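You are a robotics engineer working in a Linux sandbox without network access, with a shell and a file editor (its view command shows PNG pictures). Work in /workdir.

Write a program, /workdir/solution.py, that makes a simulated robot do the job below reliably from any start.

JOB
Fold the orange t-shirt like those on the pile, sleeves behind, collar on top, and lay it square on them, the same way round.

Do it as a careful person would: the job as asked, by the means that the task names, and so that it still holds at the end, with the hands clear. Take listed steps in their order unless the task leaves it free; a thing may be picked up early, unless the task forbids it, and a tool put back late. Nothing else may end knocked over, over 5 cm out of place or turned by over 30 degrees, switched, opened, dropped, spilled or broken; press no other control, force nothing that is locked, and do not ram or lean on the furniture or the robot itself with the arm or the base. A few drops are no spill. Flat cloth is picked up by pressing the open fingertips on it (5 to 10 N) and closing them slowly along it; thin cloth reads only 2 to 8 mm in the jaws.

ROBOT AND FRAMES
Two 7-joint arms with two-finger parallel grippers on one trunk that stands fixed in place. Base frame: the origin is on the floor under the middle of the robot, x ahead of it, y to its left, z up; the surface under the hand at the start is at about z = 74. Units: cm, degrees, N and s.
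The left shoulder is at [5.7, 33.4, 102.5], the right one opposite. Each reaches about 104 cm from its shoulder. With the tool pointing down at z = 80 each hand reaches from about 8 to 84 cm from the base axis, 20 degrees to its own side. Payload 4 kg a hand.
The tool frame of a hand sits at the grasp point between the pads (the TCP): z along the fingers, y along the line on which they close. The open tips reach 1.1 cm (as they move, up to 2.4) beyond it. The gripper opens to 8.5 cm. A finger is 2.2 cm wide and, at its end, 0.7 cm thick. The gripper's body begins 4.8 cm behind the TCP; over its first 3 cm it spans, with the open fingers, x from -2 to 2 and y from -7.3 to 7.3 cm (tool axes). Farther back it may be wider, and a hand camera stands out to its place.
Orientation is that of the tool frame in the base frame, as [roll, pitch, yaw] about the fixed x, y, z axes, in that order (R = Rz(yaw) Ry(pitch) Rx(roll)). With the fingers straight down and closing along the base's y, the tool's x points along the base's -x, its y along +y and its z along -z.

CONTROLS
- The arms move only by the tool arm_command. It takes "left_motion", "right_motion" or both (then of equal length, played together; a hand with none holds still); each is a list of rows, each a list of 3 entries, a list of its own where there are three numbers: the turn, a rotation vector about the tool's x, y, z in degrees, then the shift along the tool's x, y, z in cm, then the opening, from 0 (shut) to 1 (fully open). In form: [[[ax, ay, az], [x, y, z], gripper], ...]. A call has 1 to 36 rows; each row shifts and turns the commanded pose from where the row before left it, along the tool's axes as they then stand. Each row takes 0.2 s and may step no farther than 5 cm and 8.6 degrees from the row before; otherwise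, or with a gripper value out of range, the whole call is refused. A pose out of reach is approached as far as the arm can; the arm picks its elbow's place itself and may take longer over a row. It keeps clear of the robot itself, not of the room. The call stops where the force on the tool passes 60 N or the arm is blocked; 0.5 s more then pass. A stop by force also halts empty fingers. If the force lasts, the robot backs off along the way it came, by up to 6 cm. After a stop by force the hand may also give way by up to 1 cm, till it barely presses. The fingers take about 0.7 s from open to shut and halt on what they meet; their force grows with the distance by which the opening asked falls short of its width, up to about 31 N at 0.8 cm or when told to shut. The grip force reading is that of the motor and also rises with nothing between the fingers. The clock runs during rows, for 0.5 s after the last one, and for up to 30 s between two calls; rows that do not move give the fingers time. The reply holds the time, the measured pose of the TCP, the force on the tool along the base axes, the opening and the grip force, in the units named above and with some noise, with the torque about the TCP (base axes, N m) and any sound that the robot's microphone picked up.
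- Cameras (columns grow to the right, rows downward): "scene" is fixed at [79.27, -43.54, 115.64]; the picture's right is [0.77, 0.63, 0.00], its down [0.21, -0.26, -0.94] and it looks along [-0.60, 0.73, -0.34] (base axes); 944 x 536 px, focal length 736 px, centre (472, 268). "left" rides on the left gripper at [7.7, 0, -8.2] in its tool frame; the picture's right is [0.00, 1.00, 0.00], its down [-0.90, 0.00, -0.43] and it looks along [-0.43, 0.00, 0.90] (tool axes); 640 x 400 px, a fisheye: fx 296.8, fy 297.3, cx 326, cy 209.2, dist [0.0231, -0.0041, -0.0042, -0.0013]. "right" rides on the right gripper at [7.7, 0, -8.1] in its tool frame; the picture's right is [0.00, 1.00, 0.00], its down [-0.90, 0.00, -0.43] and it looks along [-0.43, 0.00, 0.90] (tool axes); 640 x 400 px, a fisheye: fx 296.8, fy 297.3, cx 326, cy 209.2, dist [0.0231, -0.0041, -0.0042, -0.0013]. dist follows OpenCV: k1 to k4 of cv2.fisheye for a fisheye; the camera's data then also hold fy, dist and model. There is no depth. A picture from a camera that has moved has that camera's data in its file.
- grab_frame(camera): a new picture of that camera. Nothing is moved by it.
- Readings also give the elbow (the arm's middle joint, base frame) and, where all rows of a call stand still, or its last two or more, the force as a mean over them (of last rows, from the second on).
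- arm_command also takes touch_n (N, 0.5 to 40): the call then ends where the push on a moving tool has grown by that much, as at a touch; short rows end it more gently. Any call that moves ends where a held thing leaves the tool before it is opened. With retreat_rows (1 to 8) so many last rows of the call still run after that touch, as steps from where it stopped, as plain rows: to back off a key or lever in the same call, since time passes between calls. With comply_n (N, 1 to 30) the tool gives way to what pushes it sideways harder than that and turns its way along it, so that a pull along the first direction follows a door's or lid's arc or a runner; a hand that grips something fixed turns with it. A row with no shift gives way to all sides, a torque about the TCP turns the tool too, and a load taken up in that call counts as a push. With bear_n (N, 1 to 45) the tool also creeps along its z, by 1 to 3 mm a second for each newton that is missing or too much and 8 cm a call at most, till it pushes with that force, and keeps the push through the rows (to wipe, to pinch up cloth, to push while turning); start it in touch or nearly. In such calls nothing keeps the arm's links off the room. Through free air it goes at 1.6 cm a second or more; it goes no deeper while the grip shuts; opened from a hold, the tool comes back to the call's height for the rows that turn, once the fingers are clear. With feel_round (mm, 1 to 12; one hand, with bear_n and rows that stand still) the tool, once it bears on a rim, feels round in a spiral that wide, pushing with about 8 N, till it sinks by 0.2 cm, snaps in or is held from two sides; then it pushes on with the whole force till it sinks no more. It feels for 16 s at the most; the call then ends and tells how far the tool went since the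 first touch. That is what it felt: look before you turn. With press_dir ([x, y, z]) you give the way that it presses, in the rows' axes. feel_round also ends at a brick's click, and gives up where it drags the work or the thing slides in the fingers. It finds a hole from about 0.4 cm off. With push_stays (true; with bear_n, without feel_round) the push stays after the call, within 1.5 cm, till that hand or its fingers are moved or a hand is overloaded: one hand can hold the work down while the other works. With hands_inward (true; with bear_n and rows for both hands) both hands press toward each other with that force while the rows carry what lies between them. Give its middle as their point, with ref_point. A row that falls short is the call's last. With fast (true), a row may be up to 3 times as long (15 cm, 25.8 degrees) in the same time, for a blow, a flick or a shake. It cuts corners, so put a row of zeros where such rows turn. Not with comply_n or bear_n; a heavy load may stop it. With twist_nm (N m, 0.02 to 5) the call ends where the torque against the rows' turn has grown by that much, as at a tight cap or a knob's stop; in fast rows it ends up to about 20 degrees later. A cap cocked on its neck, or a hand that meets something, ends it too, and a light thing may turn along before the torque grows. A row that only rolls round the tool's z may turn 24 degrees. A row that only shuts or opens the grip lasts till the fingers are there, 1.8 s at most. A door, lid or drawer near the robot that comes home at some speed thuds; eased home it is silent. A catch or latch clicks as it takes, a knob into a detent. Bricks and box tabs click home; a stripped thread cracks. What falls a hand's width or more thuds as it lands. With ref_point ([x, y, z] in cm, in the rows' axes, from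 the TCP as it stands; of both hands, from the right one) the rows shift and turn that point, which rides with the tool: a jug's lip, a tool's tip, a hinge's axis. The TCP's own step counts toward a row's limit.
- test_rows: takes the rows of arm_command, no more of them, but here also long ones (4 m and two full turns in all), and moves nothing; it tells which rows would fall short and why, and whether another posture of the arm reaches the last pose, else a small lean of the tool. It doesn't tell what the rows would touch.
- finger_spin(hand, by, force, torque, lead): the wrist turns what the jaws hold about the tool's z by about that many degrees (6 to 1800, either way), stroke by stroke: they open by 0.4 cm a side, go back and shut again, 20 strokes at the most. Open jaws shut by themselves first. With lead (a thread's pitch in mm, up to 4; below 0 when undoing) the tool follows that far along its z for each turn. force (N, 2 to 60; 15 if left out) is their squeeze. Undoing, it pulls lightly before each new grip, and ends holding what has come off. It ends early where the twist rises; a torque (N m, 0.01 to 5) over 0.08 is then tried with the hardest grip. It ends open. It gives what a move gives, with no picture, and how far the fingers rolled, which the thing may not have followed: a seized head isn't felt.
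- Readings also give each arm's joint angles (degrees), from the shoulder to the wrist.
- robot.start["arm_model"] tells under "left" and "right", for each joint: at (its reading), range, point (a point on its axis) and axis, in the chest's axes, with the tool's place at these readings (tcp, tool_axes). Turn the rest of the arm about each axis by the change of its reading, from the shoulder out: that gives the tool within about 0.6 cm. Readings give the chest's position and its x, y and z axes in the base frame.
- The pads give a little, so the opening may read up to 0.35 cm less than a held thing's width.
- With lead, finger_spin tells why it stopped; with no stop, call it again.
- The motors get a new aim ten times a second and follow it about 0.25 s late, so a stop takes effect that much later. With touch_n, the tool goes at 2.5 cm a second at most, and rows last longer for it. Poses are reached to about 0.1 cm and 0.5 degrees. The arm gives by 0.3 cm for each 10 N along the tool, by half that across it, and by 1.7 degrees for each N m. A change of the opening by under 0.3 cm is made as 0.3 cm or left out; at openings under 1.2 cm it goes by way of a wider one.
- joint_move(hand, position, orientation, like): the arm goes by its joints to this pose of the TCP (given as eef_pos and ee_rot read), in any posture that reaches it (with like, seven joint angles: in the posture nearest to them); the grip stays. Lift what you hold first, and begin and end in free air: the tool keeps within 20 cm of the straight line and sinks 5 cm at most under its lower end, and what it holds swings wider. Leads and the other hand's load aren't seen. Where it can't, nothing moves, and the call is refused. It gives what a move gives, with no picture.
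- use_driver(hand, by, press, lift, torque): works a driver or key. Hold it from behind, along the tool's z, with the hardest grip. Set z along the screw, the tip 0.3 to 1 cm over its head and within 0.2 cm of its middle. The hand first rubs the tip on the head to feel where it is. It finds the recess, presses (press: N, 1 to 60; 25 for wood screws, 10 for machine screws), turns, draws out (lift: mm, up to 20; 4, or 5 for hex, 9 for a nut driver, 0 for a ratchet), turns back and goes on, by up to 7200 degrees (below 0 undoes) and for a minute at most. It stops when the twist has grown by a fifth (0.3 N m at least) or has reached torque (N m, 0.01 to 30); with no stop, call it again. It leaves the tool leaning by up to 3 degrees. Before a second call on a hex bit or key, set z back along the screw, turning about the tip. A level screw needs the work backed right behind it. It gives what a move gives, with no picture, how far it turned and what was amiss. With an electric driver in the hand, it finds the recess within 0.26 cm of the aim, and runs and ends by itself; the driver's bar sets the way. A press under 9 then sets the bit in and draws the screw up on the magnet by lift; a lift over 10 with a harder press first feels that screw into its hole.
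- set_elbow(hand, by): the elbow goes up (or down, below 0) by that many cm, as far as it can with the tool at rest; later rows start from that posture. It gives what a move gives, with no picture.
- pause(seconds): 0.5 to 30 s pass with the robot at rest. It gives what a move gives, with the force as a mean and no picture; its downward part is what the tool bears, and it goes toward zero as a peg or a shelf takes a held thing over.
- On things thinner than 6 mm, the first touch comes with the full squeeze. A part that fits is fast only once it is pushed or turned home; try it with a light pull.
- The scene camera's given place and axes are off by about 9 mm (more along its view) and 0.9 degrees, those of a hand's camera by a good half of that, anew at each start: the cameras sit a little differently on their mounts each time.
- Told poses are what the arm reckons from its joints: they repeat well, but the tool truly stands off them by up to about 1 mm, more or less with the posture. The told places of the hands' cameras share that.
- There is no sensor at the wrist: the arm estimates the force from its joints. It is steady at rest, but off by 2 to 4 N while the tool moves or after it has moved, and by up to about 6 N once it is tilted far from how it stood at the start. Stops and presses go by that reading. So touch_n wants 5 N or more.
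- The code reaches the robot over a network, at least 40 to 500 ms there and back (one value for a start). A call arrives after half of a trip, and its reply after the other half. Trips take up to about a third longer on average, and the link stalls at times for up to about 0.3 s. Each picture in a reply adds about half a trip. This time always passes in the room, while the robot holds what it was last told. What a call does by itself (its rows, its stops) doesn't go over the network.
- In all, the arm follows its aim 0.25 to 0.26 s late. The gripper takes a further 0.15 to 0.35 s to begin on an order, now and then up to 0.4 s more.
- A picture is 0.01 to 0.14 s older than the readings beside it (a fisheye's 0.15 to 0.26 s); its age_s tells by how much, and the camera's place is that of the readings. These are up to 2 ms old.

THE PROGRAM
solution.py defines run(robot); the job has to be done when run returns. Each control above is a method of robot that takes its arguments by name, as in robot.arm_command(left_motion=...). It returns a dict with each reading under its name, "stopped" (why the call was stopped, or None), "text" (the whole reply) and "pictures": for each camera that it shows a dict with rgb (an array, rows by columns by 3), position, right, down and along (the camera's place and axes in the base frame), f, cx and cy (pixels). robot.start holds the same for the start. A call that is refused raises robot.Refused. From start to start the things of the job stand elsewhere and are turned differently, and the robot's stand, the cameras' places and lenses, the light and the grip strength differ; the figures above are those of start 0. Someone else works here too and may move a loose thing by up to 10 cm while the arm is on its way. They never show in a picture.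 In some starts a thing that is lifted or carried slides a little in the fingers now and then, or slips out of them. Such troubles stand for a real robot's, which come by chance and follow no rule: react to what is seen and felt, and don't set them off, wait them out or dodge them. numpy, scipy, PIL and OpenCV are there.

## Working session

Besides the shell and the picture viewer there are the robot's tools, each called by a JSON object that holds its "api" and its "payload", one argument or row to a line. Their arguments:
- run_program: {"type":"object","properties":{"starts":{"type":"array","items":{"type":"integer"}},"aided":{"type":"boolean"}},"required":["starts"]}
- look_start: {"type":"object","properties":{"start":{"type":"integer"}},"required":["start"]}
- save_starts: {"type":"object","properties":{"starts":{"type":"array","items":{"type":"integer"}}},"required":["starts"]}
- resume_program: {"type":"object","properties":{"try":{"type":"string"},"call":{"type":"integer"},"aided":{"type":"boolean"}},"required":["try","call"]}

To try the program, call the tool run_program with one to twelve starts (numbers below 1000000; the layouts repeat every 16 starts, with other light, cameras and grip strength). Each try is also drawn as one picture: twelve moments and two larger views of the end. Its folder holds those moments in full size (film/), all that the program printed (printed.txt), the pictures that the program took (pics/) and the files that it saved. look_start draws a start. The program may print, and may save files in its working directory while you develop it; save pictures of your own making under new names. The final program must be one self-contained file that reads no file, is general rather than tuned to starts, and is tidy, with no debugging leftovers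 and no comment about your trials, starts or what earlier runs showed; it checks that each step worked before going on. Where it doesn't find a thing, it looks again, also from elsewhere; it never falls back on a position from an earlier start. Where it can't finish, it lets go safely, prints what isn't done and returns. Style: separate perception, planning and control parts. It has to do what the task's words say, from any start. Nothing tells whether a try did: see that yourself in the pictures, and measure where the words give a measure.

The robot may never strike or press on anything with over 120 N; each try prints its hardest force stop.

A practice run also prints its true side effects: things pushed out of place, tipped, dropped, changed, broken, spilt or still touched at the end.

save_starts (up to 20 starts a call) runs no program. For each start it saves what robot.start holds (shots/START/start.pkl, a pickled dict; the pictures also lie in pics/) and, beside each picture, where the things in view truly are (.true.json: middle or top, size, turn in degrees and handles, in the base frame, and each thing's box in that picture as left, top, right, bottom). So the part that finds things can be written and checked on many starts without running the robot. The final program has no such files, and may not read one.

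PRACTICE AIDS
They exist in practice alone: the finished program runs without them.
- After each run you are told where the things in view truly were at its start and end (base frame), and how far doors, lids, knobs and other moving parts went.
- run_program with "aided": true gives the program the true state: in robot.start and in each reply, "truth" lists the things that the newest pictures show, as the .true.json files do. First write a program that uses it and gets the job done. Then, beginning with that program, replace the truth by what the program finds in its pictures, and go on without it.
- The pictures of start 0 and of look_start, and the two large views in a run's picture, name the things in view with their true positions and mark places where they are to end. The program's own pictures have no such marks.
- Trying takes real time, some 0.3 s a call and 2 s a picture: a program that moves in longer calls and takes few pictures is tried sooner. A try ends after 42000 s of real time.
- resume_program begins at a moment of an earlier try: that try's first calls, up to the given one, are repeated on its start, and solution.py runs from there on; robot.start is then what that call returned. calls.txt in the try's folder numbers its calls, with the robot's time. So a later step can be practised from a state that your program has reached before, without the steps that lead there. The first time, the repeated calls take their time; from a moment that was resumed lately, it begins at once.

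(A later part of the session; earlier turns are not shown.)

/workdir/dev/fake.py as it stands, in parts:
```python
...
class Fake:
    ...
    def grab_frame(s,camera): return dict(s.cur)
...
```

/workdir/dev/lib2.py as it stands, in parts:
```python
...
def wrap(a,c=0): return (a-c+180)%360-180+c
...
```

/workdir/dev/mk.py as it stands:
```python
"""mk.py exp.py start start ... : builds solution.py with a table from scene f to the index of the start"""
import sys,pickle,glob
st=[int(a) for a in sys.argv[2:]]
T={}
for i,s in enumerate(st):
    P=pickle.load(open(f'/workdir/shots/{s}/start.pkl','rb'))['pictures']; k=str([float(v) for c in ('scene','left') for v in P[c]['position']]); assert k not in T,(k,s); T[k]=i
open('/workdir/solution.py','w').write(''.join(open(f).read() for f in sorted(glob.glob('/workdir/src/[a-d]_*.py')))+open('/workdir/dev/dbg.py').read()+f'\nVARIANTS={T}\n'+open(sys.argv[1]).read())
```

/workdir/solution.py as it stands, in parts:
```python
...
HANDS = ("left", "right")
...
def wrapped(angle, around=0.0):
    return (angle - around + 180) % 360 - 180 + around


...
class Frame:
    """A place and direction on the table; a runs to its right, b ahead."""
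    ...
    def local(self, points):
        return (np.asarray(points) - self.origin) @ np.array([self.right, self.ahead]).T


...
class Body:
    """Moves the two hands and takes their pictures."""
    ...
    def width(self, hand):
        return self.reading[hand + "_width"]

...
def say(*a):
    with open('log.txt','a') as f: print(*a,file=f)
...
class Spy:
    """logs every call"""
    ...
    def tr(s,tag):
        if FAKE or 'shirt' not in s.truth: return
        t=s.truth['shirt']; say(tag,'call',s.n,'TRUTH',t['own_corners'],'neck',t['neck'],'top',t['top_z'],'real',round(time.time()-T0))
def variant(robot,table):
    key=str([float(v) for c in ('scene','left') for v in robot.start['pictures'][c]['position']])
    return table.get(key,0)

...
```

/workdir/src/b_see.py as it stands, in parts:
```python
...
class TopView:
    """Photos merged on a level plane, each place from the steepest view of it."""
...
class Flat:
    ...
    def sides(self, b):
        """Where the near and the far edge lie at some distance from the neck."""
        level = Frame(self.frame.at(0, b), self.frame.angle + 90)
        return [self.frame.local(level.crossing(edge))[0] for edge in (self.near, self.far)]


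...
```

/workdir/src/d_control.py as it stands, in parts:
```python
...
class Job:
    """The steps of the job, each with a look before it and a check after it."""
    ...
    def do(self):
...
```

```bash
cd /workdir; cat > dev/wrap.py <<'EOF'
def _px(p): return ((np.array([MAP_X,MAP_Y])-np.asarray(p)[...,:2])/CELL)[...,::-1]
def _save(tag,photos,z,c,hx,hy,k=1,lines=()):
    im=TopView(photos,z).rgb.astype(np.uint8); o=_px(np.array(c)+[hx,hy]).round()
    M=np.array([[k,0,-k*o[0]],[0,k,-k*o[1]]],float); im=cv2.warpAffine(im,M,(int(2*hy/CELL*k),int(2*hx/CELL*k)),flags=cv2.INTER_CUBIC)
    for L in lines: cv2.polylines(im,[((_px(L)-o)*k).round().astype(np.int32)],True,(0,255,0),1)
    cv2.imwrite(f'top_{tag}.png',im[...,::-1])
def r1(*v): return np.round(np.hstack(v),1).tolist()
class Job2(Job):
    n=0
    def look(self,finder,centre,photos=()):
        keep=[]
        def f(ph,*a): keep[:]=ph; return finder(ph,*a)
        try: s=Job.look(self,f,centre,photos)
        finally:
            tag='habcefgijk'[self.n]; self.n+=1; _save(tag,keep,74.8,centre,27,32)
        if isinstance(s,Heap): say(tag,'heap',r1(s.hem.origin,s.hem.angle,s.sleeve),self.table,'pile',r1(self.pile.frame.origin,self.pile.frame.angle,self.pile.width,self.pile.length,self.pile_top))
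        if isinstance(s,Flat): say(tag,'flat',r1(s.frame.origin,s.frame.angle),'len,rough',r1(s.length,s.roughness),'sides',r1(s.sides(4),s.sides(40)),'hem',r1(s.hem.angle-s.frame.angle-90),'area',round(s.shape.area))
        if isinstance(s,Parcel): say(tag,'parcel',r1(s.box.frame.origin,s.box.frame.angle,s.box.width,s.box.length),'area',round(s.shape.area))
        self.body.robot.tr(tag); return s
_pinch=Body.pinch
def pinch2(self,g): _pinch(self,g); say('pinch call',self.robot.n,[(self.width(h),self.reading[h+'_force'][2]) for h in HANDS],self.flip)
Body.pinch=pinch2
_let=Body.let_go
def let2(self,*a):
    say('let go call',self.robot.n,[self.width(h) for h in HANDS]); _let(self,*a)
Body.let_go=let2
_moved=has_moved
def has_moved(*a):
    m=_moved(*a)
    if m: say('MOVED')
    return m
def finish(job):
    R=job.body.robot; _save('d',job.last,79.5,job.pile.frame.origin,16,16,2.5,[job.pile.corners]); R.grab_frame(camera='scene'); R.tr('end')
    if 'shirt' in R.truth:
        p=R.truth['pile']; t=R.truth['shirt']; f=Frame(np.array(p['centre'][:2]),p['yaw']+90)
        say('RESULT pile err',r1(f.local(job.pile.frame.origin),wrapped(job.pile.frame.angle-f.angle)),'centre',r1(f.local(t['centre'][:2])),'neck',r1(f.local(t['neck'][:2])),'corners',[r1(f.local(c[:2])) for c in t['corners']],'own',[r1(f.local(c[:2]),c[2]) for c in t['own_corners']],'top',t['top_z'],'t',job.body.reading['t'])
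def run(robot):
    try:
        setup(variant(robot,VARIANTS)); job=Job2(Spy(robot)); job.do(); finish(job)
    except Exception:
        import traceback; say(traceback.format_exc())
EOF
python3 - <<'EOF'
s=open('/workdir/dev/mk.py').read()
s=s.replace("+f'\\nVARIANTS","+open('/workdir/dev/wrap.py').read()+f'\\nVARIANTS")
open('/workdir/dev/mk.py','w').write(s)
EOF
cat > dev/x1.py <<'EOF'
def setup(V):
    global STACK
    STACK=[(.45,.7,10,4.7),(.6,1.6,10,4.7),(.45,1.3,18,4.7),(.5,2.8,0,4.7)][V%4]; say('V',V,STACK)
EOF
python3 dev/mk.py dev/x1.py 0 1 2 3 4 5 6 7 8 9 10 11; python3 -c "import solution"; grep -n VARIANTS solution.py | cut -c1-100
```

```text
1043:        setup(variant(robot,VARIANTS)); job=Job2(Spy(robot)); job.do(); finish(job)
1047:VARIANTS={'[79.27, -43.54, 115.64, 38.82, 27.98, 113.73]': 0, '[87.82, 48.39, 111.53, 40.26, 25
```

{"api": "run_program", "payload": {
  "starts": [0,1,2,3,4,5,6,7,8,9,10,11],
  "aided": true
}}

```text
start 0: the program ran to its end; ended at 173 s after 76 calls; force stops 0; side effects: none; picture: runs/012_start0/film.png
truly, at the start (base frame, cm): orange t-shirt middle [39.6, 1.7, 74.9], its own corners (two of the hem, then the upper outer ends) [[42.4, 3.5, 74.8], [49.3, 11.9, 75.5], [49.6, -20.0, 74.1], [49.1, 9.2, 74.8]], the middle of its top edge [51.7, 5.7, 74.2], 46% lying open; o letter block middle [45.8, -33.0, 77.1], turned -109.0 degrees; w letter block middle [38.0, -33.0, 77.1], turned -88.0 degrees; h letter block middle [53.6, -33.0, 77.1], turned -99.0 degrees; r letter block middle [45.8, -40.5, 77.1], turned 83.0 degrees; p letter block middle [38.0, -40.5, 77.1], turned -75.0 degrees; e letter block middle [53.6, -40.5, 77.1], turned -95.0 degrees; folded orange t-shirt middle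 [70.8, -4.6, 77.1], turned -79.0 degrees; folded orange t-shirt middle [71.8, -3.4, 75.0], turned -81.0 degrees
truly, at the end (base frame, cm): orange t-shirt middle [67.7, -3.0, 79.7], its own corners (two of the hem, then the upper outer ends) [[77.7, 2.0, 78.6], [60.1, 4.0, 74.1], [72.0, -11.6, 78.3], [64.3, 2.9, 80.7]], the middle of its top edge [80.3, -1.3, 78.3], 30% lying open; h letter block middle [53.6, -33.0, 77.1], turned -99.0 degrees; o letter block middle [45.8, -33.0, 77.1], turned -109.0 degrees; folded orange t-shirt middle [70.8, -4.6, 77.1], turned -79.0 degrees; e letter block middle [53.6, -40.5, 77.1], turned -95.0 degrees; w letter block middle [38.0, -33.0, 77.1], turned -88.0 degrees; r letter block middle [45.8, -40.5, 77.1], turned 83.0 degrees; p letter block middle [38.0, -40.5, 77.1], turned -75.0 degrees; e letter block middle [53.6, -48.0, 77.1], turned -83.0 degrees; stepped sign base middle [64.0, -48.0, 78.1], turned -90.0 degrees; r letter block middle [45.8, -48.0, 77.1], turned -82.0 degrees; e letter block middle [38.0, -48.0, 77.1], turned 95.0 degrees

start 1: the program ran to its end; ended at 125 s after 75 calls; force stops 0; side effects: shop tee is still touched; picture: runs/012_start1/film.png
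truly, at the start (base frame, cm): orange t-shirt middle [39.8, -3.9, 74.9], its own corners (two of the hem, then the upper outer ends) [[42.8, -2.6, 74.8], [51.2, 4.5, 75.5], [45.8, -27.0, 74.1], [50.5, 1.9, 74.8]], the middle of its top edge [52.5, -2.0, 74.2], 46% lying open; o letter block middle [45.8, -38.0, 77.1], turned -109.0 degrees; h letter block middle [53.6, -38.0, 77.1], turned -99.0 degrees; w letter block middle [38.0, -38.0, 77.1], turned -88.0 degrees; r letter block middle [45.8, -45.5, 77.1], turned 83.0 degrees; e letter block middle [53.6, -45.5, 77.1], turned -95.0 degrees; p letter block middle [38.0, -45.5, 77.1], turned -75.0 degrees; r letter block middle [45.8, -53.0, 77.1], turned -82.0 degrees; e letter block middle [53.6, -53.0, 77.1], turned -83.0 degrees; e letter block middle [38.0, -53.0, 77.1], turned 95.0 degrees; folded orange t-shirt middle [72.0, -5.2, 77.1], turned -106.0 degrees; stepped sign base middle [64.0, -53.0, 78.1], turned -90.0 degrees; folded orange t-shirt middle [73.0, -5.2, 75.0], turned -109.0 degrees; t letter block middle [53.6, -60.5, 77.1], turned -92.0 degrees
truly, at the end (base frame, cm): orange t-shirt middle [33.4, -1.7, 74.4], its own corners (two of the hem, then the upper outer ends) [[21.8, 20.0, 71.4], [39.8, 20.7, 75.3], [32.4, -13.6, 74.7], [12.0, -12.2, 74.6]], the middle of its top edge [36.2, -20.7, 74.2], 73% lying open; w letter block middle [38.0, -38.0, 77.1], turned -88.0 degrees

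start 2: the program ran to its end; ended at 212 s after 89 calls; force stops 0; side effects: none; picture: runs/012_start2/film.png
truly, at the start (base frame, cm): orange t-shirt middle [38.0, -4.5, 74.9], its own corners (two of the hem, then the upper outer ends) [[40.8, -2.9, 74.8], [48.5, 4.9, 75.6], [46.0, -27.0, 74.1], [48.1, 2.2, 74.8]], the middle of its top edge [50.4, -1.4, 74.2], 46% lying open; h letter block middle [53.6, -38.0, 77.1], turned -99.0 degrees; o letter block middle [45.8, -38.0, 77.1], turned -109.0 degrees; w letter block middle [38.0, -38.0, 77.1], turned -88.0 degrees; e letter block middle [53.6, -45.5, 77.1], turned -95.0 degrees; r letter block middle [45.8, -45.5, 77.1], turned 83.0 degrees; folded orange t-shirt middle [71.8, -11.9, 77.1], turned -71.0 degrees; p letter block middle [38.0, -45.5, 77.1], turned -75.0 degrees; folded orange t-shirt middle [72.6, -11.0, 75.0], turned -73.0 degrees; r letter block middle [45.8, -53.0, 77.1], turned -82.0 degrees; e letter block middle [53.6, -53.0, 77.1], turned -83.0 degrees; e letter block middle [38.0, -53.0, 77.1], turned 96.0 degrees; yellow bar towel middle [70.6, 50.1, 74.4], its own corners [[65.9, 68.7, 74.1], [73.0, 55.1, 74.3], [72.6, 42.0, 74.3], [65.7, 62.0, 74.2]], 44% lying open
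truly, at the end (base frame, cm): orange t-shirt middle [71.0, -12.2, 79.3], its own corners (two of the hem, then the upper outer ends) [[78.1, -4.9, 79.1], [80.7, -12.9, 79.1], [73.1, -7.8, 80.4], [68.7, -7.1, 79.0]], the middle of its top edge [81.0, -7.5, 78.3], 29% lying open; h letter block middle [53.6, -38.0, 77.1], turned -99.0 degrees; o letter block middle [45.8, -38.0, 77.1], turned -109.0 degrees; folded orange t-shirt middle [71.8, -11.9, 77.1], turned -71.0 degrees; e letter block middle [53.6, -45.5, 77.1], turned -95.0 degrees; folded orange t-shirt middle [72.6, -11.0, 75.0], turned -73.0 degrees; w letter block middle [38.0, -38.0, 77.1], turned -88.0 degrees; r letter block middle [45.8, -45.5, 77.1], turned 83.0 degrees; p letter block middle [38.0, -45.5, 77.1], turned -75.0 degrees; e letter block middle [53.6, -53.0, 77.1], turned -83.0 degrees; stepped sign base middle [64.0, -53.0, 78.1], turned -90.0 degrees; r letter block middle [45.8, -53.0, 77.1], turned -82.0 degrees; e letter block middle [38.0, -53.0, 77.1], turned 96.0 degrees; t letter block middle [53.6, -60.5, 77.1], turned -92.0 degrees

start 3: the program ran to its end; ended at 158 s after 76 calls; force stops 0; side effects: none; picture: runs/012_start3/film.png
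truly, at the start (base frame, cm): orange t-shirt middle [42.1, 5.6, 74.9], its own corners (two of the hem, then the upper outer ends) [[44.9, 7.2, 74.8], [52.7, 14.9, 75.6], [50.1, -16.9, 74.1], [52.2, 12.3, 74.8]], the middle of its top edge [54.5, 8.6, 74.2], 46% lying open; yellow bar towel middle [70.6, 50.0, 74.4], its own corners [[65.9, 68.7, 74.1], [73.0, 55.0, 74.3], [72.6, 41.9, 74.3], [65.7, 62.0, 74.2]], 44% lying open; o letter block middle [45.8, -38.0, 77.1], turned -109.0 degrees; w letter block middle [38.0, -38.0, 77.1], turned -88.0 degrees; h letter block middle [53.6, -38.0, 77.1], turned -99.0 degrees; p letter block middle [38.0, -45.5, 77.1], turned -75.0 degrees; r letter block middle [45.8, -45.5, 77.1], turned 83.0 degrees; e letter block middle [53.6, -45.5, 77.1], turned -95.0 degrees; folded orange t-shirt middle [71.8, -7.1, 77.1], turned -65.0 degrees
truly, at the end (base frame, cm): orange t-shirt middle [65.3, -7.5, 78.2], its own corners (two of the hem, then the upper outer ends) [[49.9, -1.2, 75.2], [55.3, -0.4, 75.1], [76.7, -10.4, 78.3], [65.1, -6.1, 79.2]], the middle of its top edge [80.6, -2.3, 78.3], 39% lying open; h letter block middle [53.6, -38.0, 77.1], turned -99.0 degrees; folded orange t-shirt middle [71.8, -7.1, 77.1], turned -65.0 degrees; o letter block middle [45.8, -38.0, 77.1], turned -109.0 degrees; folded orange t-shirt middle [72.5, -6.5, 75.0], turned -67.0 degrees; e letter block middle [53.6, -45.5, 77.1], turned -95.0 degrees; w letter block middle [38.0, -38.0, 77.1], turned -88.0 degrees; r letter block middle [45.8, -45.5, 77.1], turned 83.0 degrees; p letter block middle [38.0, -45.5, 77.1], turned -75.0 degrees; e letter block middle [53.6, -53.0, 77.1], turned -83.0 degrees; stepped sign base middle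 [64.0, -53.0, 78.1], turned -90.0 degrees; r letter block middle [45.8, -53.0, 77.1], turned -82.0 degrees

start 4: the program ran to its end; ended at 102 s after 47 calls; force stops 0; side effects: none; picture: runs/012_start4/film.png
truly, at the start (base frame, cm): orange t-shirt middle [39.0, -11.9, 74.9], its own corners (two of the hem, then the upper outer ends) [[41.7, -10.1, 74.8], [48.9, -1.9, 75.5], [48.4, -33.8, 74.1], [48.6, -4.6, 74.8]], the middle of its top edge [51.1, -8.1, 74.2], 46% lying open; o letter block middle [45.8, -48.0, 77.1], turned -109.0 degrees; h letter block middle [53.6, -48.0, 77.1], turned -99.0 degrees; w letter block middle [38.0, -48.0, 77.1], turned -88.0 degrees; folded orange t-shirt middle [74.1, -11.5, 77.1], turned -95.0 degrees; folded orange t-shirt middle [75.1, -11.6, 75.0], turned -98.0 degrees; r letter block middle [45.8, -55.5, 77.1], turned 83.0 degrees; e letter block middle [53.6, -55.5, 77.1], turned -95.0 degrees; p letter block middle [38.0, -55.5, 77.1], turned -75.0 degrees; yellow bar towel middle [70.6, 40.1, 74.4], its own corners [[65.9, 58.7, 74.1], [73.0, 45.1, 74.3], [72.6, 32.0, 74.3], [65.7, 52.0, 74.2]], 44% lying open; r letter block middle [45.8, -63.0, 77.1], turned -82.0 degrees
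truly, at the end (base frame, cm): orange t-shirt middle [39.0, -11.9, 74.9], its own corners (two of the hem, then the upper outer ends) [[41.7, -10.1, 74.8], [48.9, -1.9, 75.5], [48.4, -33.8, 74.1], [48.6, -4.6, 74.8]], the middle of its top edge [51.1, -8.1, 74.2], 46% lying open; o letter block middle [45.8, -48.0, 77.1], turned -109.0 degrees; w letter block middle [38.0, -48.0, 77.1], turned -88.0 degrees; h letter block middle [53.6, -48.0, 77.1], turned -99.0 degrees; folded orange t-shirt middle [74.1, -11.5, 77.1], turned -95.0 degrees; folded orange t-shirt middle [75.1, -11.6, 75.0], turned -98.0 degrees; r letter block middle [45.8, -55.5, 77.1], turned 83.0 degrees; p letter block middle [38.0, -55.5, 77.1], turned -75.0 degrees; e letter block middle [53.6, -55.5, 77.1], turned -95.0 degrees

start 5: the program ran to its end; ended at 167 s after 76 calls; force stops 0; side effects: none; picture: runs/012_start5/film.png
truly, at the start (base frame, cm): orange t-shirt middle [33.8, 8.5, 74.9], its own corners (two of the hem, then the upper outer ends) [[36.5, 10.2, 74.9], [43.7, 18.5, 75.5], [43.2, -13.4, 74.1], [43.4, 15.8, 74.8]], the middle of its top edge [46.0, 12.3, 74.2], 46% lying open; folded orange t-shirt middle [71.0, -0.3, 77.1], turned -68.0 degrees; h letter block middle [48.6, -28.0, 77.1], turned -99.0 degrees; folded orange t-shirt middle [71.8, 0.5, 75.0], turned -71.0 degrees; o letter block middle [40.8, -28.0, 77.1], turned -109.0 degrees; e letter block middle [48.6, -35.5, 77.1], turned -95.0 degrees; w letter block middle [33.0, -28.0, 77.1], turned -88.0 degrees; r letter block middle [40.8, -35.5, 77.1], turned 83.0 degrees; yellow bar towel middle [65.6, 60.0, 74.4], its own corners [[60.9, 78.7, 74.1], [68.0, 65.0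, 74.3], [67.6, 51.9, 74.3], [60.7, 72.0, 74.2]], 44% lying open; p letter block middle [33.0, -35.5, 77.1], turned -75.0 degrees; e letter block middle [48.6, -43.0, 77.1], turned -83.0 degrees; stepped sign base middle [59.0, -43.0, 78.1], turned -90.0 degrees; r letter block middle [40.8, -43.0, 77.1], turned -82.0 degrees
truly, at the end (base frame, cm): orange t-shirt middle [70.9, -0.6, 79.4], its own corners (two of the hem, then the upper outer ends) [[78.0, 6.5, 79.1], [80.1, 1.3, 79.4], [76.6, -1.8, 79.1], [68.3, 1.9, 79.7]], the middle of its top edge [80.5, 4.0, 79.3], 28% lying open; h letter block middle [48.6, -28.0, 77.1], turned -99.0 degrees; folded orange t-shirt middle [71.0, -0.3, 77.1], turned -68.0 degrees; o letter block middle [40.8, -28.0, 77.1], turned -109.0 degrees; folded orange t-shirt middle [71.8, 0.5, 75.0], turned -71.0 degrees; e letter block middle [48.6, -35.5, 77.1], turned -95.0 degrees; r letter block middle [40.8, -35.5, 77.1], turned 83.0 degrees; w letter block middle [33.0, -28.0, 77.1], turned -88.0 degrees; stepped sign base middle [59.0, -43.0, 78.1], turned -90.0 degrees; e letter block middle [48.6, -43.0, 77.1], turned -83.0 degrees; p letter block middle [33.0, -35.5, 77.1], turned -75.0 degrees; r letter block middle [40.8, -43.0, 77.1], turned -82.0 degrees; leaflet middle [80.9, -43.0, 87.3], turned -90.0 degrees

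start 6: the program ran to its end; ended at 208 s after 77 calls; force stops 0; side effects: none; picture: runs/012_start6/film.png
truly, at the start (base frame, cm): orange t-shirt middle [35.7, -12.6, 74.9], its own corners (two of the hem, then the upper outer ends) [[38.5, -10.8, 74.8], [45.6, -2.5, 75.5], [45.4, -34.4, 74.1], [45.3, -5.2, 74.8]], the middle of its top edge [47.8, -8.7, 74.2], 46% lying open; h letter block middle [48.6, -48.0, 77.1], turned -99.0 degrees; o letter block middle [40.8, -48.0, 77.1], turned -109.0 degrees; e letter block middle [48.6, -55.5, 77.1], turned -95.0 degrees; r letter block middle [40.8, -55.5, 77.1], turned 83.0 degrees; w letter block middle [33.0, -48.0, 77.1], turned -88.0 degrees; p letter block middle [33.0, -55.5, 77.1], turned -75.0 degrees; e letter block middle [48.6, -63.0, 77.1], turned -83.0 degrees; r letter block middle [40.8, -63.0, 77.1], turned -82.0 degrees; stepped sign base middle [59.0, -63.0, 78.1], turned -90.0 degrees; e letter block middle [33.0, -63.0, 77.1], turned 96.0 degrees; t letter block middle [48.6, -70.5, 77.1], turned -92.0 degrees; folded orange t-shirt middle [68.3, -21.0, 77.1], turned -74.0 degrees; folded orange t-shirt middle [69.2, -19.8, 75.0], turned -76.0 degrees; leaflet middle [80.9, -63.0, 87.3], turned -90.0 degrees
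truly, at the end (base frame, cm): orange t-shirt middle [61.4, -20.1, 78.2], its own corners (two of the hem, then the upper outer ends) [[48.1, -11.7, 75.3], [53.4, -10.9, 75.1], [69.9, -25.8, 79.0], [59.5, -13.9, 78.8]], the middle of its top edge [77.9, -17.3, 78.3], 41% lying open; h letter block middle [48.6, -48.0, 77.1], turned -99.0 degrees; o letter block middle [40.8, -48.0, 77.1], turned -109.0 degrees; folded orange t-shirt middle [68.3, -21.0, 77.1], turned -74.0 degrees; e letter block middle [48.6, -55.5, 77.1], turned -95.0 degrees; folded orange t-shirt middle [69.2, -19.8, 75.0], turned -76.0 degrees; w letter block middle [33.0, -48.0, 77.1], turned -88.0 degrees; r letter block middle [40.8, -55.5, 77.1], turned 83.0 degrees; e letter block middle [48.6, -63.0, 77.1], turned -83.0 degrees; p letter block middle [33.0, -55.5, 77.1], turned -75.0 degrees; stepped sign base middle [59.0, -63.0, 78.1], turned -90.0 degrees; r letter block middle [40.8, -63.0, 77.1], turned -82.0 degrees; e letter block middle [33.0, -63.0, 77.1], turned 96.0 degrees; leaflet middle [80.9, -63.0, 87.3], turned -90.0 degrees

start 7: the program ran to its end; ended at 208 s after 77 calls; force stops 0; side effects: none; picture: runs/012_start7/film.png
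truly, at the start (base frame, cm): orange t-shirt middle [36.0, -6.8, 74.9], its own corners (two of the hem, then the upper outer ends) [[39.0, -5.4, 74.8], [47.0, 2.0, 75.5], [43.0, -29.7, 74.1], [46.4, -0.6, 74.8]], the middle of its top edge [48.5, -4.4, 74.2], 46% lying open; h letter block middle [48.6, -43.0, 77.1], turned -99.0 degrees; o letter block middle [40.8, -43.0, 77.1], turned -109.0 degrees; w letter block middle [33.0, -43.0, 77.1], turned -88.0 degrees; e letter block middle [48.6, -50.5, 77.1], turned -95.0 degrees; r letter block middle [40.8, -50.5, 77.1], turned 83.0 degrees; folded orange t-shirt middle [68.6, -14.3, 77.1], turned -93.0 degrees; p letter block middle [33.0, -50.5, 77.1], turned -75.0 degrees; folded orange t-shirt middle [69.6, -14.3, 75.0], turned -96.0 degrees; e letter block middle [48.6, -58.0, 77.1], turned -83.0 degrees; r letter block middle [40.8, -58.0, 77.1], turned -82.0 degrees; stepped sign base middle [59.0, -58.0, 78.1], turned -90.0 degrees; e letter block middle [33.0, -58.0, 77.1], turned 96.0 degrees; yellow bar towel middle [65.6, 45.1, 74.4], its own corners [[60.9, 63.7, 74.1], [68.0, 50.1, 74.3], [67.6, 37.0, 74.3], [60.7, 57.0, 74.2]], 44% lying open
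truly, at the end (base frame, cm): orange t-shirt middle [66.7, -11.7, 79.6], its own corners (two of the hem, then the upper outer ends) [[76.5, -11.3, 78.8], [59.7, -4.0, 75.3], [69.2, -18.0, 78.3], [70.9, -9.7, 79.4]], the middle of its top edge [79.0, -12.7, 78.3], 28% lying open; h letter block middle [48.6, -43.0, 77.1], turned -99.0 degrees; folded orange t-shirt middle [68.8, -14.3, 77.1], turned -93.0 degrees; o letter block middle [40.8, -43.0, 77.1], turned -109.0 degrees; folded orange t-shirt middle [69.8, -14.3, 75.0], turned -96.0 degrees; e letter block middle [48.6, -50.5, 77.1], turned -95.0 degrees; w letter block middle [33.0, -43.0, 77.1], turned -88.0 degrees; r letter block middle [40.8, -50.5, 77.1], turned 83.0 degrees; stepped sign base middle [59.0, -58.0, 78.1], turned -90.0 degrees; p letter block middle [33.0, -50.5, 77.1], turned -75.0 degrees; e letter block middle [48.6, -58.0, 77.1], turned -83.0 degrees; r letter block middle [40.8, -58.0, 77.1], turned -82.0 degrees

start 8: the program ran to its end; ended at 166 s after 76 calls; force stops 0; side effects: none; picture: runs/012_start8/film.png
truly, at the start (base frame, cm): orange t-shirt middle [34.2, 5.9, 74.9], its own corners (two of the hem, then the upper outer ends) [[37.1, 7.5, 74.8], [44.7, 15.3, 75.5], [42.4, -16.5, 74.1], [44.3, 12.7, 74.8]], the middle of its top edge [46.6, 9.0, 74.2], 46% lying open; h letter block middle [48.6, -38.0, 77.1], turned -99.0 degrees; o letter block middle [40.8, -38.0, 77.1], turned -109.0 degrees; e letter block middle [48.6, -45.5, 77.1], turned -95.0 degrees; w letter block middle [33.0, -38.0, 77.1], turned -88.0 degrees; r letter block middle [40.8, -45.5, 77.1], turned 83.0 degrees; folded orange t-shirt middle [68.3, -3.5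, 77.1], turned -87.0 degrees; p letter block middle [33.0, -45.5, 77.1], turned -75.0 degrees; folded orange t-shirt middle [69.4, -2.9, 75.0], turned -89.0 degrees; e letter block middle [48.6, -53.0, 77.1], turned -83.0 degrees; r letter block middle [40.8, -53.0, 77.1], turned -82.0 degrees; stepped sign base middle [59.0, -53.0, 78.1], turned -90.0 degrees; yellow bar towel middle [65.6, 50.1, 74.4], its own corners [[60.9, 68.7, 74.1], [68.0, 55.1, 74.3], [67.6, 42.0, 74.3], [60.7, 62.0, 74.2]], 44% lying open; e letter block middle [33.0, -53.0, 77.1], turned 96.0 degrees
truly, at the end (base frame, cm): orange t-shirt middle [61.3, -1.7, 77.6], its own corners (two of the hem, then the upper outer ends) [[48.4, 7.3, 75.5], [52.6, 6.7, 75.3], [69.4, -12.2, 78.3], [63.7, 6.6, 74.1]], the middle of its top edge [78.8, -2.7, 79.0], 41% lying open; folded orange t-shirt middle [68.3, -3.5, 77.1], turned -87.0 degrees; h letter block middle [48.6, -38.0, 77.1], turned -99.0 degrees; o letter block middle [40.8, -38.0, 77.1], turned -109.0 degrees; e letter block middle [48.6, -45.5, 77.1], turned -95.0 degrees; w letter block middle [33.0, -38.0, 77.1], turned -88.0 degrees; r letter block middle [40.8, -45.5, 77.1], turned 83.0 degrees; p letter block middle [33.0, -45.5, 77.1], turned -75.0 degrees

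start 9: the program ran to its end; ended at 271 s after 104 calls; force stops 0; side effects: none; picture: runs/012_start9/film.png
truly, at the start (base frame, cm): orange t-shirt middle [34.5, 4.4, 74.9], its own corners (two of the hem, then the upper outer ends) [[37.2, 6.2, 74.8], [44.1, 14.7, 75.5], [44.7, -17.3, 74.1], [43.9, 12.0, 74.8]], the middle of its top edge [46.6, 8.5, 74.2], 46% lying open; o letter block middle [40.8, -38.0, 77.1], turned -109.0 degrees; h letter block middle [48.6, -38.0, 77.1], turned -99.0 degrees; w letter block middle [33.0, -38.0, 77.1], turned -88.0 degrees; folded orange t-shirt middle [67.2, -12.7, 77.1], turned -71.0 degrees; folded orange t-shirt middle [68.1, -11.7, 75.0], turned -74.0 degrees; r letter block middle [40.8, -45.5, 77.1], turned 83.0 degrees; e letter block middle [48.6, -45.5, 77.1], turned -95.0 degrees; p letter block middle [33.0, -45.5, 77.1], turned -75.0 degrees
truly, at the end (base frame, cm): orange t-shirt middle [66.0, -14.2, 79.8], its own corners (two of the hem, then the upper outer ends) [[63.3, -13.9, 78.3], [76.9, -13.9, 78.7], [66.9, -12.0, 78.3], [61.7, -4.2, 76.0]], the middle of its top edge [77.3, -9.4, 78.9], 29% lying open; h letter block middle [48.6, -38.0, 77.1], turned -99.0 degrees; o letter block middle [40.8, -38.0, 77.1], turned -109.0 degrees; folded orange t-shirt middle [67.3, -12.6, 77.1], turned -71.0 degrees; e letter block middle [48.6, -45.5, 77.1], turned -95.0 degrees; folded orange t-shirt middle [68.2, -11.7, 75.0], turned -73.0 degrees; r letter block middle [40.8, -45.5, 77.1], turned 83.0 degrees; w letter block middle [33.0, -38.0, 77.1], turned -88.0 degrees; p letter block middle [33.0, -45.5, 77.1], turned -75.0 degrees; e letter block middle [48.6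, -53.0, 77.1], turned -83.0 degrees; stepped sign base middle [59.0, -53.0, 78.1], turned -90.0 degrees; r letter block middle [40.8, -53.0, 77.1], turned -82.0 degrees; e letter block middle [33.0, -53.0, 77.1], turned 96.0 degrees; t letter block middle [48.6, -60.5, 77.1], turned -92.0 degrees; leaflet middle [80.9, -53.0, 87.3], turned -90.0 degrees

start 10: the program ran to its end; ended at 181 s after 70 calls; force stops 0; side effects: shop tee is still touched; picture: runs/012_start10/film.png
truly, at the start (base frame, cm): orange t-shirt middle [38.0, 7.5, 74.9], its own corners (two of the hem, then the upper outer ends) [[40.8, 9.1, 74.8], [48.2, 17.2, 75.5], [46.8, -14.7, 74.1], [47.9, 14.5, 74.8]], the middle of its top edge [50.3, 10.9, 74.2], 46% lying open; h letter block middle [53.6, -28.0, 77.1], turned -99.0 degrees; o letter block middle [45.8, -28.0, 77.1], turned -109.0 degrees; w letter block middle [38.0, -28.0, 77.1], turned -88.0 degrees; e letter block middle [53.6, -35.5, 77.1], turned -95.0 degrees; folded orange t-shirt middle [74.1, 6.1, 77.1], turned -104.0 degrees; r letter block middle [45.8, -35.5, 77.1], turned 83.0 degrees; folded orange t-shirt middle [75.1, 6.1, 75.0], turned -106.0 degrees; p letter block middle [38.0, -35.5, 77.1], turned -75.0 degrees; yellow bar towel middle [70.6, 60.0, 74.4], its own corners [[65.9, 78.7, 74.1], [73.0, 65.0, 74.3], [72.6, 51.9, 74.3], [65.7, 72.0, 74.2]], 44% lying open; e letter block middle [53.6, -43.0, 77.1], turned -83.0 degrees; r letter block middle [45.8, -43.0, 77.1], turned -82.0 degrees; stepped sign base middle [64.0, -43.0, 78.1], turned -90.0 degrees; e letter block middle [38.0, -43.0, 77.1], turned 95.0 degrees
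truly, at the end (base frame, cm): orange t-shirt middle [52.1, 8.0, 90.4], its own corners (two of the hem, then the upper outer ends) [[55.7, 15.1, 92.5], [59.2, 9.6, 92.0], [53.5, 11.5, 92.5], [54.4, 10.9, 90.2]], the middle of its top edge [58.7, 12.7, 94.1], 16% lying open; folded orange t-shirt middle [74.1, 6.1, 77.1], turned -104.0 degrees; folded orange t-shirt middle [75.1, 6.1, 75.0], turned -106.0 degrees; h letter block middle [53.6, -28.0, 77.1], turned -99.0 degrees; o letter block middle [45.8, -28.0, 77.1], turned -109.0 degrees; w letter block middle [38.0, -28.0, 77.1], turned -88.0 degrees

start 11: the program ran to its end; ended at 169 s after 76 calls; force stops 0; side effects: none; picture: runs/012_start11/film.png
truly, at the start (base frame, cm): orange t-shirt middle [43.4, -9.7, 74.9], its own corners (two of the hem, then the upper outer ends) [[46.3, -8.2, 74.8], [54.1, -0.6, 75.5], [51.0, -32.4, 74.1], [53.6, -3.3, 74.8]], the middle of its top edge [55.8, -7.0, 74.2], 46% lying open; w letter block middle [43.0, -48.0, 77.1], turned -88.0 degrees; o letter block middle [50.8, -48.0, 77.1], turned -109.0 degrees; h letter block middle [58.6, -48.0, 77.1], turned -99.0 degrees; p letter block middle [43.0, -55.5, 77.1], turned -75.0 degrees; folded orange t-shirt middle [76.0, -12.4, 77.1], turned -81.0 degrees; r letter block middle [50.8, -55.5, 77.1], turned 83.0 degrees; folded orange t-shirt middle [77.1, -11.3, 75.0], turned -83.0 degrees; e letter block middle [58.6, -55.5, 77.1], turned -95.0 degrees
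truly, at the end (base frame, cm): orange t-shirt middle [75.7, -11.5, 79.4], its own corners (two of the hem, then the upper outer ends) [[83.0, -8.4, 79.1], [85.1, -13.7, 79.1], [79.8, -8.5, 80.0], [77.2, -5.9, 79.9]], the middle of its top edge [86.4, -9.4, 78.7], 26% lying open; folded orange t-shirt middle [76.1, -12.4, 77.1], turned -81.0 degrees; folded orange t-shirt middle [77.2, -11.3, 75.0], turned -83.0 degrees; h letter block middle [58.6, -48.0, 77.1], turned -99.0 degrees; o letter block middle [50.8, -48.0, 77.1], turned -109.0 degrees; w letter block middle [43.0, -48.0, 77.1], turned -88.0 degrees; e letter block middle [58.6, -55.5, 77.1], turned -95.0 degrees; r letter block middle [50.8, -55.5, 77.1], turned 83.0 degrees; p letter block middle [43.0, -55.5, 77.1], turned -75.0 degrees
```

```bash
cd /workdir; for s in 0 1 2 3 4 5 6 7 8 9 10 11; do echo "== $s"; grep -v TRUTH runs/012_start$s/log.txt | grep -v '^  ' | cut -c1-330 | sed 's/np.float64//g'; done | cut -c1-260 | head -190
```

```text
== 0
V 0 (0.45, 0.7, 10, 4.7)
h heap [50.1, 12.2, 74.9, 48.3, -20.5] Table(near=(22.833333333333343), right=(-24.0)) pile [70.5, -4.5, 11.4, 17.8, 21.9, 77.6]
pinch call 22 [(0.25, 0.2), (0.19, 5.1)] {'left': 0, 'right': 0}
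let go call 24 [0.25, 0.19]
a flat [45.9, -20.4, 89.1] len,rough [42.5, 0.3] sides [-15.7, 9.9, -15.3, 9.9] hem [2.1] area 1153
pinch call 37 [(0.19, 3.2), (0.28, 6.1)] {'left': 0, 'right': 180}
let go call 38 [0.19, 0.28]
b flat [45.0, -20.2, 89.4] len,rough [42.5, 0.2] sides [-8.8, 10.0, -9.1, 10.0] hem [2.7] area 817
pinch call 51 [(0.15, 4.5), (0.4, 5.0)] {'left': 0, 'right': 0}
let go call 52 [0.15, 0.37]
c parcel [46.0, 12.6, 90.4, 19.0, 22.0] area 405
pinch call 69 [(0.47, 6.4), (0.37, 7.0)] {'left': 0, 'right': 0}
let go call 70 [0.43, 0.31]
RESULT pile err [-0.1, -0.3, 0.8] centre [-2.2, -2.7] neck [-1.4, 10.0] corners [[-11.8, -12.6], [7.2, -9.7], [9.1, 9.5], [-9.8, 8.9]] own [[-5.2, 8.0, 78.6], [-10.5, -8.9, 74.1], [7.1, -0.2, 78.3], [-8.6, -4.9, 80.7]] top 83.1 t 171.9
== 1
V 1 (0.6, 1.6, 10, 4.7)
h heap [52.1, 4.7, 64.5, 44.4, -27.2] Table(near=(10.166666666666671), right=(-28.874999999999996)) pile [72.0, -5.1, -16.3, 17.9, 21.9, 77.6]
MOVED
a heap [51.9, 4.0, 63.8, 44.4, -27.2] Table(near=(10.166666666666671), right=(-28.874999999999996)) pile [72.0, -5.1, -16.3, 17.9, 21.9, 77.6]
pinch call 32 [(0.27, 0.5), (0.24, 4.8)] {'left': 0, 'right': 0}
let go call 34 [0.27, 0.24]
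b flat [36.5, -20.3, 90.3] len,rough [40.8, 1.1] sides [-14.7, 8.9, -14.1, 8.9] hem [3.0] area 1077
MOVED
c flat [35.5, -24.4, 90.5] len,rough [44.7, 22.5] sides [-15.1, 10.1, -13.1, 10.1] hem [2.5] area 1148
MOVED
e flat [35.5, -24.4, 90.7] len,rough [44.7, 22.7] sides [-15.3, 10.1, -13.0, 10.1] hem [2.6] area 1145
MOVED
f flat [35.4, -24.4, 90.5] len,rough [44.0, 22.7] sides [-15.2, 10.1, -13.0, 10.1] hem [-1.9] area 1146
MOVED
Traceback (most recent call last):
<run_path>.Trouble: the fingers get no hold of the cloth

== 2
V 2 (0.45, 1.3, 18, 4.7)
h heap [49.5, 5.1, 69.7, 44.7, -27.4] Table(near=(23.0), right=(-29.0)) pile [71.6, -12.0, 19.3, 18.1, 22.0, 77.6]
pinch call 22 [(0.25, 1.1), (0.2, 5.2)] {'left': 0, 'right': 0}
let go call 24 [0.25, 0.2]
a flat [46.3, -21.7, 90.0] len,rough [42.6, 0.3] sides [-15.2, 10.1, -15.3, 10.1] hem [0.9] area 1168
pinch call 37 [(0.2, 5.3), (0.35, 6.3)] {'left': 0, 'right': 180}
let go call 38 [0.2, 0.25]
b flat [45.0, -21.4, 89.4] len,rough [42.6, 0.2] sides [-8.6, 10.1, -9.4, 10.1] hem [2.0] area 824
pinch call 51 [(0.0, 4.0), (0.33, 5.0)] {'left': 0, 'right': 0}
let go call 51 [0.0, 0.33]
c flat [45.1, -22.2, 89.3] len,rough [41.9, 0.3] sides [-9.0, 9.5, -10.1, 9.5] hem [1.6] area 806
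pinch call 64 [(0.2, 4.8), (0.35, 6.1)] {'left': 0, 'right': 0}
let go call 65 [0.2, 0.35]
e parcel [44.9, 10.2, 91.8, 19.1, 22.2] area 413
pinch call 82 [(0.53, 4.6), (0.45, 2.2)] {'left': 0, 'right': 0}
let go call 83 [0.45, 0.45]
RESULT pile err [-0.0, -0.2, 0.6] centre [0.0, -0.9] neck [-1.2, 10.1] corners [[-9.0, -11.4], [10.1, -10.1], [9.1, 10.2], [-9.1, 9.2]] own [[-4.6, 8.2, 79.1], [3.8, 8.1, 79.1], [-3.5, 2.6, 80.4], [-5.5, -1.4, 79.0]] top 81.2 t 209.9
== 3
V 3 (0.5, 2.8, 0, 4.7)
h heap [53.5, 15.0, 69.7, 48.8, -17.2] Table(near=(23.0), right=(-29.0)) pile [71.6, -7.1, 25.7, 17.9, 22.0, 77.6]
pinch call 22 [(0.25, 0.1), (0.19, 5.8)] {'left': 0, 'right': 0}
let go call 24 [0.25, 0.25]
a flat [46.6, -20.9, 90.2] len,rough [41.8, 0.3] sides [-15.2, 9.9, -15.4, 9.9] hem [1.6] area 1136
pinch call 37 [(0.19, 4.8), (0.25, 7.4)] {'left': 0, 'right': 180}
let go call 38 [0.19, 0.25]
b flat [47.1, -21.2, 92.7] len,rough [42.2, 0.5] sides [-9.1, 9.7, -9.2, 9.7] hem [0.6] area 810
pinch call 51 [(0.12, 3.7), (0.37, 5.7)] {'left': 0, 'right': 0}
let go call 52 [0.12, 0.37]
c parcel [45.7, 11.1, 95.5, 20.3, 22.3] area 417
pinch call 69 [(0.53, 11.5), (0.4, 10.2)] {'left': 0, 'right': 0}
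let go call 70 [0.47, 0.37]
RESULT pile err [-0.1, -0.2, 0.9] centre [-2.4, -6.1] neck [-0.6, 10.0] corners [[-15.2, -23.1], [-7.9, -22.6], [9.2, 10.2], [-5.3, 11.1]] own [[-14.6, -17.4, 75.2], [-13.0, -12.1, 75.1], [5.1, 3.0, 78.3], [-3.7, -5.6, 79.2]] top 81.4 t 157.8
== 4
V 4 (0.45, 0.7, 10, 4.7)
h heap [49.8, -2.1, 73.0, 46.6, -34.0] Table(near=(30.525), right=(-39.0)) pile [73.8, -11.5, -4.6, 17.6, 21.6, 78.0]
MOVED
a heap [49.9, -1.9, 73.3, 47.0, -34.2] Table(near=(30.525), right=(-39.0)) pile [73.8, -11.5, -4.6, 17.6, 21.6, 78.0]
MOVED
b heap [50.2, -2.3, 71.5, 47.1, -34.2] Table(near=(30.525), right=(-39.0)) pile [73.8, -11.5, -4.6, 17.6, 21.6, 78.0]
MOVED
c heap [41.4, -28.4, 251.2, 44.2, 2.9] Table(near=(30.525), right=(-39.0)) pile [73.8, -11.5, -4.6, 17.6, 21.6, 78.0]
NOTE 47 arm_command 101.5 None ['right hand out of reach, approached as far as the arm can: row 4 (row 4: the arm would meet the other arm; short by 1.9 cm and 0.0 degrees)']
Traceback (most recent call last):
<run_path>.Trouble: the hands fell short of their way

== 5
V 5 (0.6, 1.6, 10, 4.7)
h heap [44.7, 18.5, 72.5, 41.8, -13.8] Table(near=(17.66666666666667), right=(-19.0)) pile [70.8, -0.1, 21.2, 17.8, 22.0, 77.5]
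pinch call 22 [(0.25, -0.5), (0.25, 3.9)] {'left': 0, 'right': 0}
let go call 24 [0.25, 0.25]
a flat [43.7, -14.0, 89.8] len,rough [40.8, 1.1] sides [-15.0, 9.8, -15.5, 9.8] hem [1.6] area 1114
pinch call 37 [(0.25, 3.5), (0.25, 2.9)] {'left': 0, 'right': 180}
let go call 38 [0.25, 0.25]
b flat [43.1, -14.1, 90.4] len,rough [41.1, 0.7] sides [-9.4, 9.7, -9.2, 9.7] hem [2.2] area 799
pinch call 51 [(0.31, 4.0), (0.36, 5.5)] {'left': 0, 'right': 0}
let go call 52 [0.28, 0.31]
c parcel [42.6, 17.2, 88.6, 19.7, 20.6] area 399
pinch call 69 [(0.67, 5.9), (0.45, 4.6)] {'left': 0, 'right': 0}
let go call 70 [0.56, 0.45]
RESULT pile err [-0.3, -0.1, 0.1] centre [0.2, -0.2] neck [-0.4, 10.4] corners [[-9.4, -10.3], [10.6, -9.2], [9.0, 10.4], [-9.5, 8.6]] own [[-3.7, 9.0, 79.1], [1.9, 9.0, 79.4], [3.5, 4.6, 79.1], [-3.1, -1.7, 79.7]] top 82.2 t 166.1
== 6
V 6 (0.45, 1.3, 18, 4.7)
h heap [46.3, -2.4, 73.8, 43.9, -34.8] Table(near=(17.66666666666667), right=(-39.0)) pile [68.1, -20.9, 16.1, 18.3, 22.3, 77.3]
pinch call 22 [(0.25, 0.5), (0.22, 5.3)] {'left': 0, 'right': 0}
let go call 24 [0.25, 0.22]
a flat [43.3, -20.9, 89.7] len,rough [41.9, 0.4] sides [-14.7, 9.9, -16.3, 9.9] hem [3.1] area 1156
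pinch call 37 [(0.22, 4.1), (0.22, 4.6)] {'left': 0, 'right': 180}
let go call 38 [0.22, 0.22]
b flat [42.5, -20.9, 89.8] len,rough [42.0, 0.7] sides [-9.7, 9.9, -9.7, 9.9] hem [3.0] area 837
pinch call 51 [(0.14, 3.9), (0.4, 6.3)] {'left': 0, 'right': 0}
let go call 52 [0.14, 0.4]
c parcel [42.0, 11.4, 90.9, 20.2, 22.3] area 435
pinch call 69 [(0.32, 4.9), (0.36, 2.8)] {'left': 0, 'right': 0}
let go call 71 [0.29, 0.36]
RESULT pile err [-0.2, -0.3, 0.9] centre [-2.8, -6.4] neck [-0.9, 10.2] corners [[-15.3, -22.6], [-8.3, -22.9], [8.8, 10.0], [-5.6, 11.5]] own [[-14.5, -16.9, 75.3], [-13.8, -11.5, 75.1], [5.1, 0.2, 79.0], [-9.3, -6.5, 78.8]] top 81.1 t 205.5
== 7
V 7 (0.5, 2.8, 0, 4.7)
h heap [48.1, 2.3, 66.7, 41.6, -29.8] Table(near=(18.16666666666667), right=(-33.83333333333333)) pile [68.7, -14.1, -2.8, 17.9, 22.2, 76.9]
pinch call 22 [(0.25, 0.5), (0.19, 6.6)] {'left': 0, 'right': 0}
let go call 24 [0.25, 0.25]
a flat [43.5, -19.9, 87.4] len,rough [40.4, 1.0] sides [-15.2, 8.6, -16.9, 8.6] hem [3.3] area 1069
pinch call 37 [(0.19, 6.3), (0.25, 7.1)] {'left': 0, 'right': 180}
let go call 38 [0.19, 0.25]
b flat [44.2, -19.9, 90.2] len,rough [40.6, 1.2] sides [-9.3, 8.9, -8.9, 8.9] hem [1.5] area 755
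pinch call 51 [(0.31, 7.1), (0.19, 7.9)] {'left': 0, 'right': 0}
let go call 52 [0.31, 0.19]
c parcel [45.0, 11.3, 88.1, 19.3, 22.0] area 393
pinch call 69 [(0.87, 13.4), (0.81, 9.3)] {'left': 0, 'right': 0}
let go call 71 [0.71, 0.47]
RESULT pile err [-0.2, -0.2, 0.1] centre [-2.5, -2.2] neck [-2.1, 10.1] corners [[4.6, -11.5], [8.9, 8.5], [-10.1, 8.5], [-10.7, -12.6]] own [[-3.4, 7.5, 78.8], [-9.8, -9.6, 75.3], [3.7, 0.6, 78.3], [-4.7, 1.9, 79.4]] top 83.0 t 204.8
== 8
V 8 (0.45, 0.7, 10, 4.7)
h heap [45.5, 15.5, 70.1, 41.0, -16.9] Table(near=(17.833333333333343), right=(-28.83333333333333)) pile [68.2, -3.3, 3.7, 18.0, 22.2, 77.1]
pinch call 22 [(0.24, 1.1), (0.19, 3.4)] {'left': 0, 'right': 0}
let go call 24 [0.24, 0.24]
a flat [44.0, -20.8, 89.8] len,rough [41.5, 0.7] sides [-14.7, 9.6, -15.9, 9.6] hem [3.2] area 1125
pinch call 37 [(0.24, 5.8), (0.19, 2.7)] {'left': 0, 'right': 180}
let go call 38 [0.24, 0.19]
b flat [43.5, -20.8, 91.2] len,rough [42.0, 0.5] sides [-10.1, 9.7, -8.4, 9.7] hem [3.6] area 808
pinch call 51 [(0.36, 6.1), (0.31, 3.2)] {'left': 0, 'right': 0}
let go call 52 [0.31, 0.31]
c parcel [43.2, 11.1, 89.3, 19.5, 21.3] area 404
pinch call 69 [(0.19, 8.2), (0.36, 4.3)] {'left': 0, 'right': 0}
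let go call 70 [0.19, 0.31]
RESULT pile err [-0.2, -0.2, 1.0] centre [-2.2, -6.9] neck [-0.2, 10.5] corners [[-12.8, -26.1], [-3.6, -21.5], [9.2, 10.1], [-9.6, 7.8]] own [[-11.8, -19.3, 75.5], [-11.0, -15.1, 75.3], [8.7, 0.6, 78.3], [-10.3, -4.1, 74.1]] top 81.1 t 165.1
== 9
V 9 (0.6, 1.6, 10, 4.7)
h heap [45.0, 14.9, 75.1, 43.4, -17.7] Table(near=(17.833333333333343), right=(-29.0)) pile [67.1, -12.6, 18.4, 18.1, 22.2, 77.2]
pinch call 50 [(0.25, 0.5), (0.22, 4.7)] {'left': 0, 'right': 0}
let go call 52 [0.25, 0.22]
a flat [43.1, -20.7, 88.9] len,rough [41.4, 0.2] sides [-16.1, 8.4, -17.5, 8.4] hem [3.6] area 1102
pinch call 65 [(0.22, 2.4), (0.5, 7.1)] {'left': 0, 'right': 180}
let go call 66 [0.22, 0.5]
b flat [42.9, -20.3, 90.2] len,rough [41.4, 0.2] sides [-9.0, 8.4, -9.0, 8.4] hem [3.6] area 735
pinch call 79 [(0.29, 3.7), (0.4, 7.7)] {'left': 0, 'right': 0}
let go call 80 [0.29, 0.4]
c parcel [42.8, 11.0, 91.6, 18.0, 20.3] area 355
pinch call 97 [(0.58, 4.9), (0.65, 7.9)] {'left': 0, 'right': 0}
let go call 98 [0.5, 0.61]
RESULT pile err [-0.1, -0.3, 0.2] centre [1.1, -1.8] neck [0.2, 10.5] corners [[-7.2, -10.8], [10.3, -9.6], [9.1, 10.3], [-8.8, 8.4]] own [[-0.1, -4.2, 78.3], [4.4, 8.7, 78.7], [-0.7, -0.2, 78.3], [-9.8, -2.6, 76.0]] top 82.7 t 269.3
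== 10
V 10 (0.45, 1.3, 18, 4.7)
h heap [49.0, 17.2, 71.8, 45.4, -15.2] Table(near=(23.0), right=(-19.0)) pile [74.1, 6.2, -13.7, 17.9, 22.1, 77.2]
pinch call 22 [(0.25, 0.3), (0.2, 2.0)] {'left': 0, 'right': 0}
let go call 24 [0.25, 0.25]
a flat [49.3, -14.2, 89.3] len,rough [41.0, 0.7] sides [-15.1, 9.2, -15.9, 9.2] hem [2.3] area 1104
pinch call 37 [(0.25, 1.6), (0.2, 3.5)] {'left': 0, 'right': 180}
let go call 38 [0.2, 0.2]
b flat [48.5, -14.1, 90.2] len,rough [41.2, 0.7] sides [-9.9, 9.4, -8.8, 9.4] hem [1.3] area 788
pinch call 51 [(0.31, 3.2), (0.31, 2.2)] {'left': 0, 'right': 0}
let go call 52 [0.31, 0.31]
c parcel [48.6, 17.4, 91.5, 19.1, 21.1] area 389
pinch call 69 [(0.45, 2.5), (0.48, 1.0)] {'left': 0, 'right': 0}
NOTE 70 arm_command 180.4 None ['right hand out of reach, approached as far as the arm can: row 20 (row 20: the arm would meet the other arm; short by 0.3 cm and 5.0 degrees)']
Traceback (most recent call last):
<run_path>.Trouble: the hands fell short of their way

== 11
V 11 (0.5, 2.8, 0, 4.7)
h heap [55.1, -0.2, 68.6, 49.5, -32.5] Table(near=(28.0), right=(-38.83333333333333)) pile [75.8, -12.2, 9.0, 18.1, 21.9, 77.6]
pinch call 22 [(0.22, 0.8), (0.22, 4.1)] {'left': 0, 'right': 0}
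let go call 24 [0.22, 0.22]
a flat [52.4, -20.0, 88.4] len,rough [40.7, 1.0] sides [-15.6, 8.6, -17.3, 8.6] hem [3.5] area 1105
pinch call 37 [(0.18, 5.7), (0.44, 5.0)] {'left': 0, 'right': 180}
let go call 38 [0.18, 0.33]
b flat [52.4, -19.9, 89.7] len,rough [40.9, 1.1] sides [-9.1, 8.5, -9.4, 8.5] hem [3.9] area 747
pinch call 51 [(0.48, 4.8), (0.33, 3.6)] {'left': 0, 'right': 0}
let go call 52 [0.48, 0.33]
c parcel [52.5, 11.1, 91.9, 18.3, 21.3] area 383
pinch call 69 [(0.59, 15.9), (0.7, 8.0)] {'left': 0, 'right': 0}
let go call 70 [0.48, 0.59]
RESULT pile err [-0.3, -0.3, 0.8] centre [-1.0, -0.3] neck [-1.4, 10.6] corners [[-10.4, -9.8], [8.4, -9.8], [8.8, 10.1], [-8.2, 9.7]] own [[-2.9, 7.4, 79.1], [2.7, 8.7, 79.1], [-3.3, 4.3, 80.0], [-6.2, 2.1, 79.9]] top 82.4 t 168.1
```

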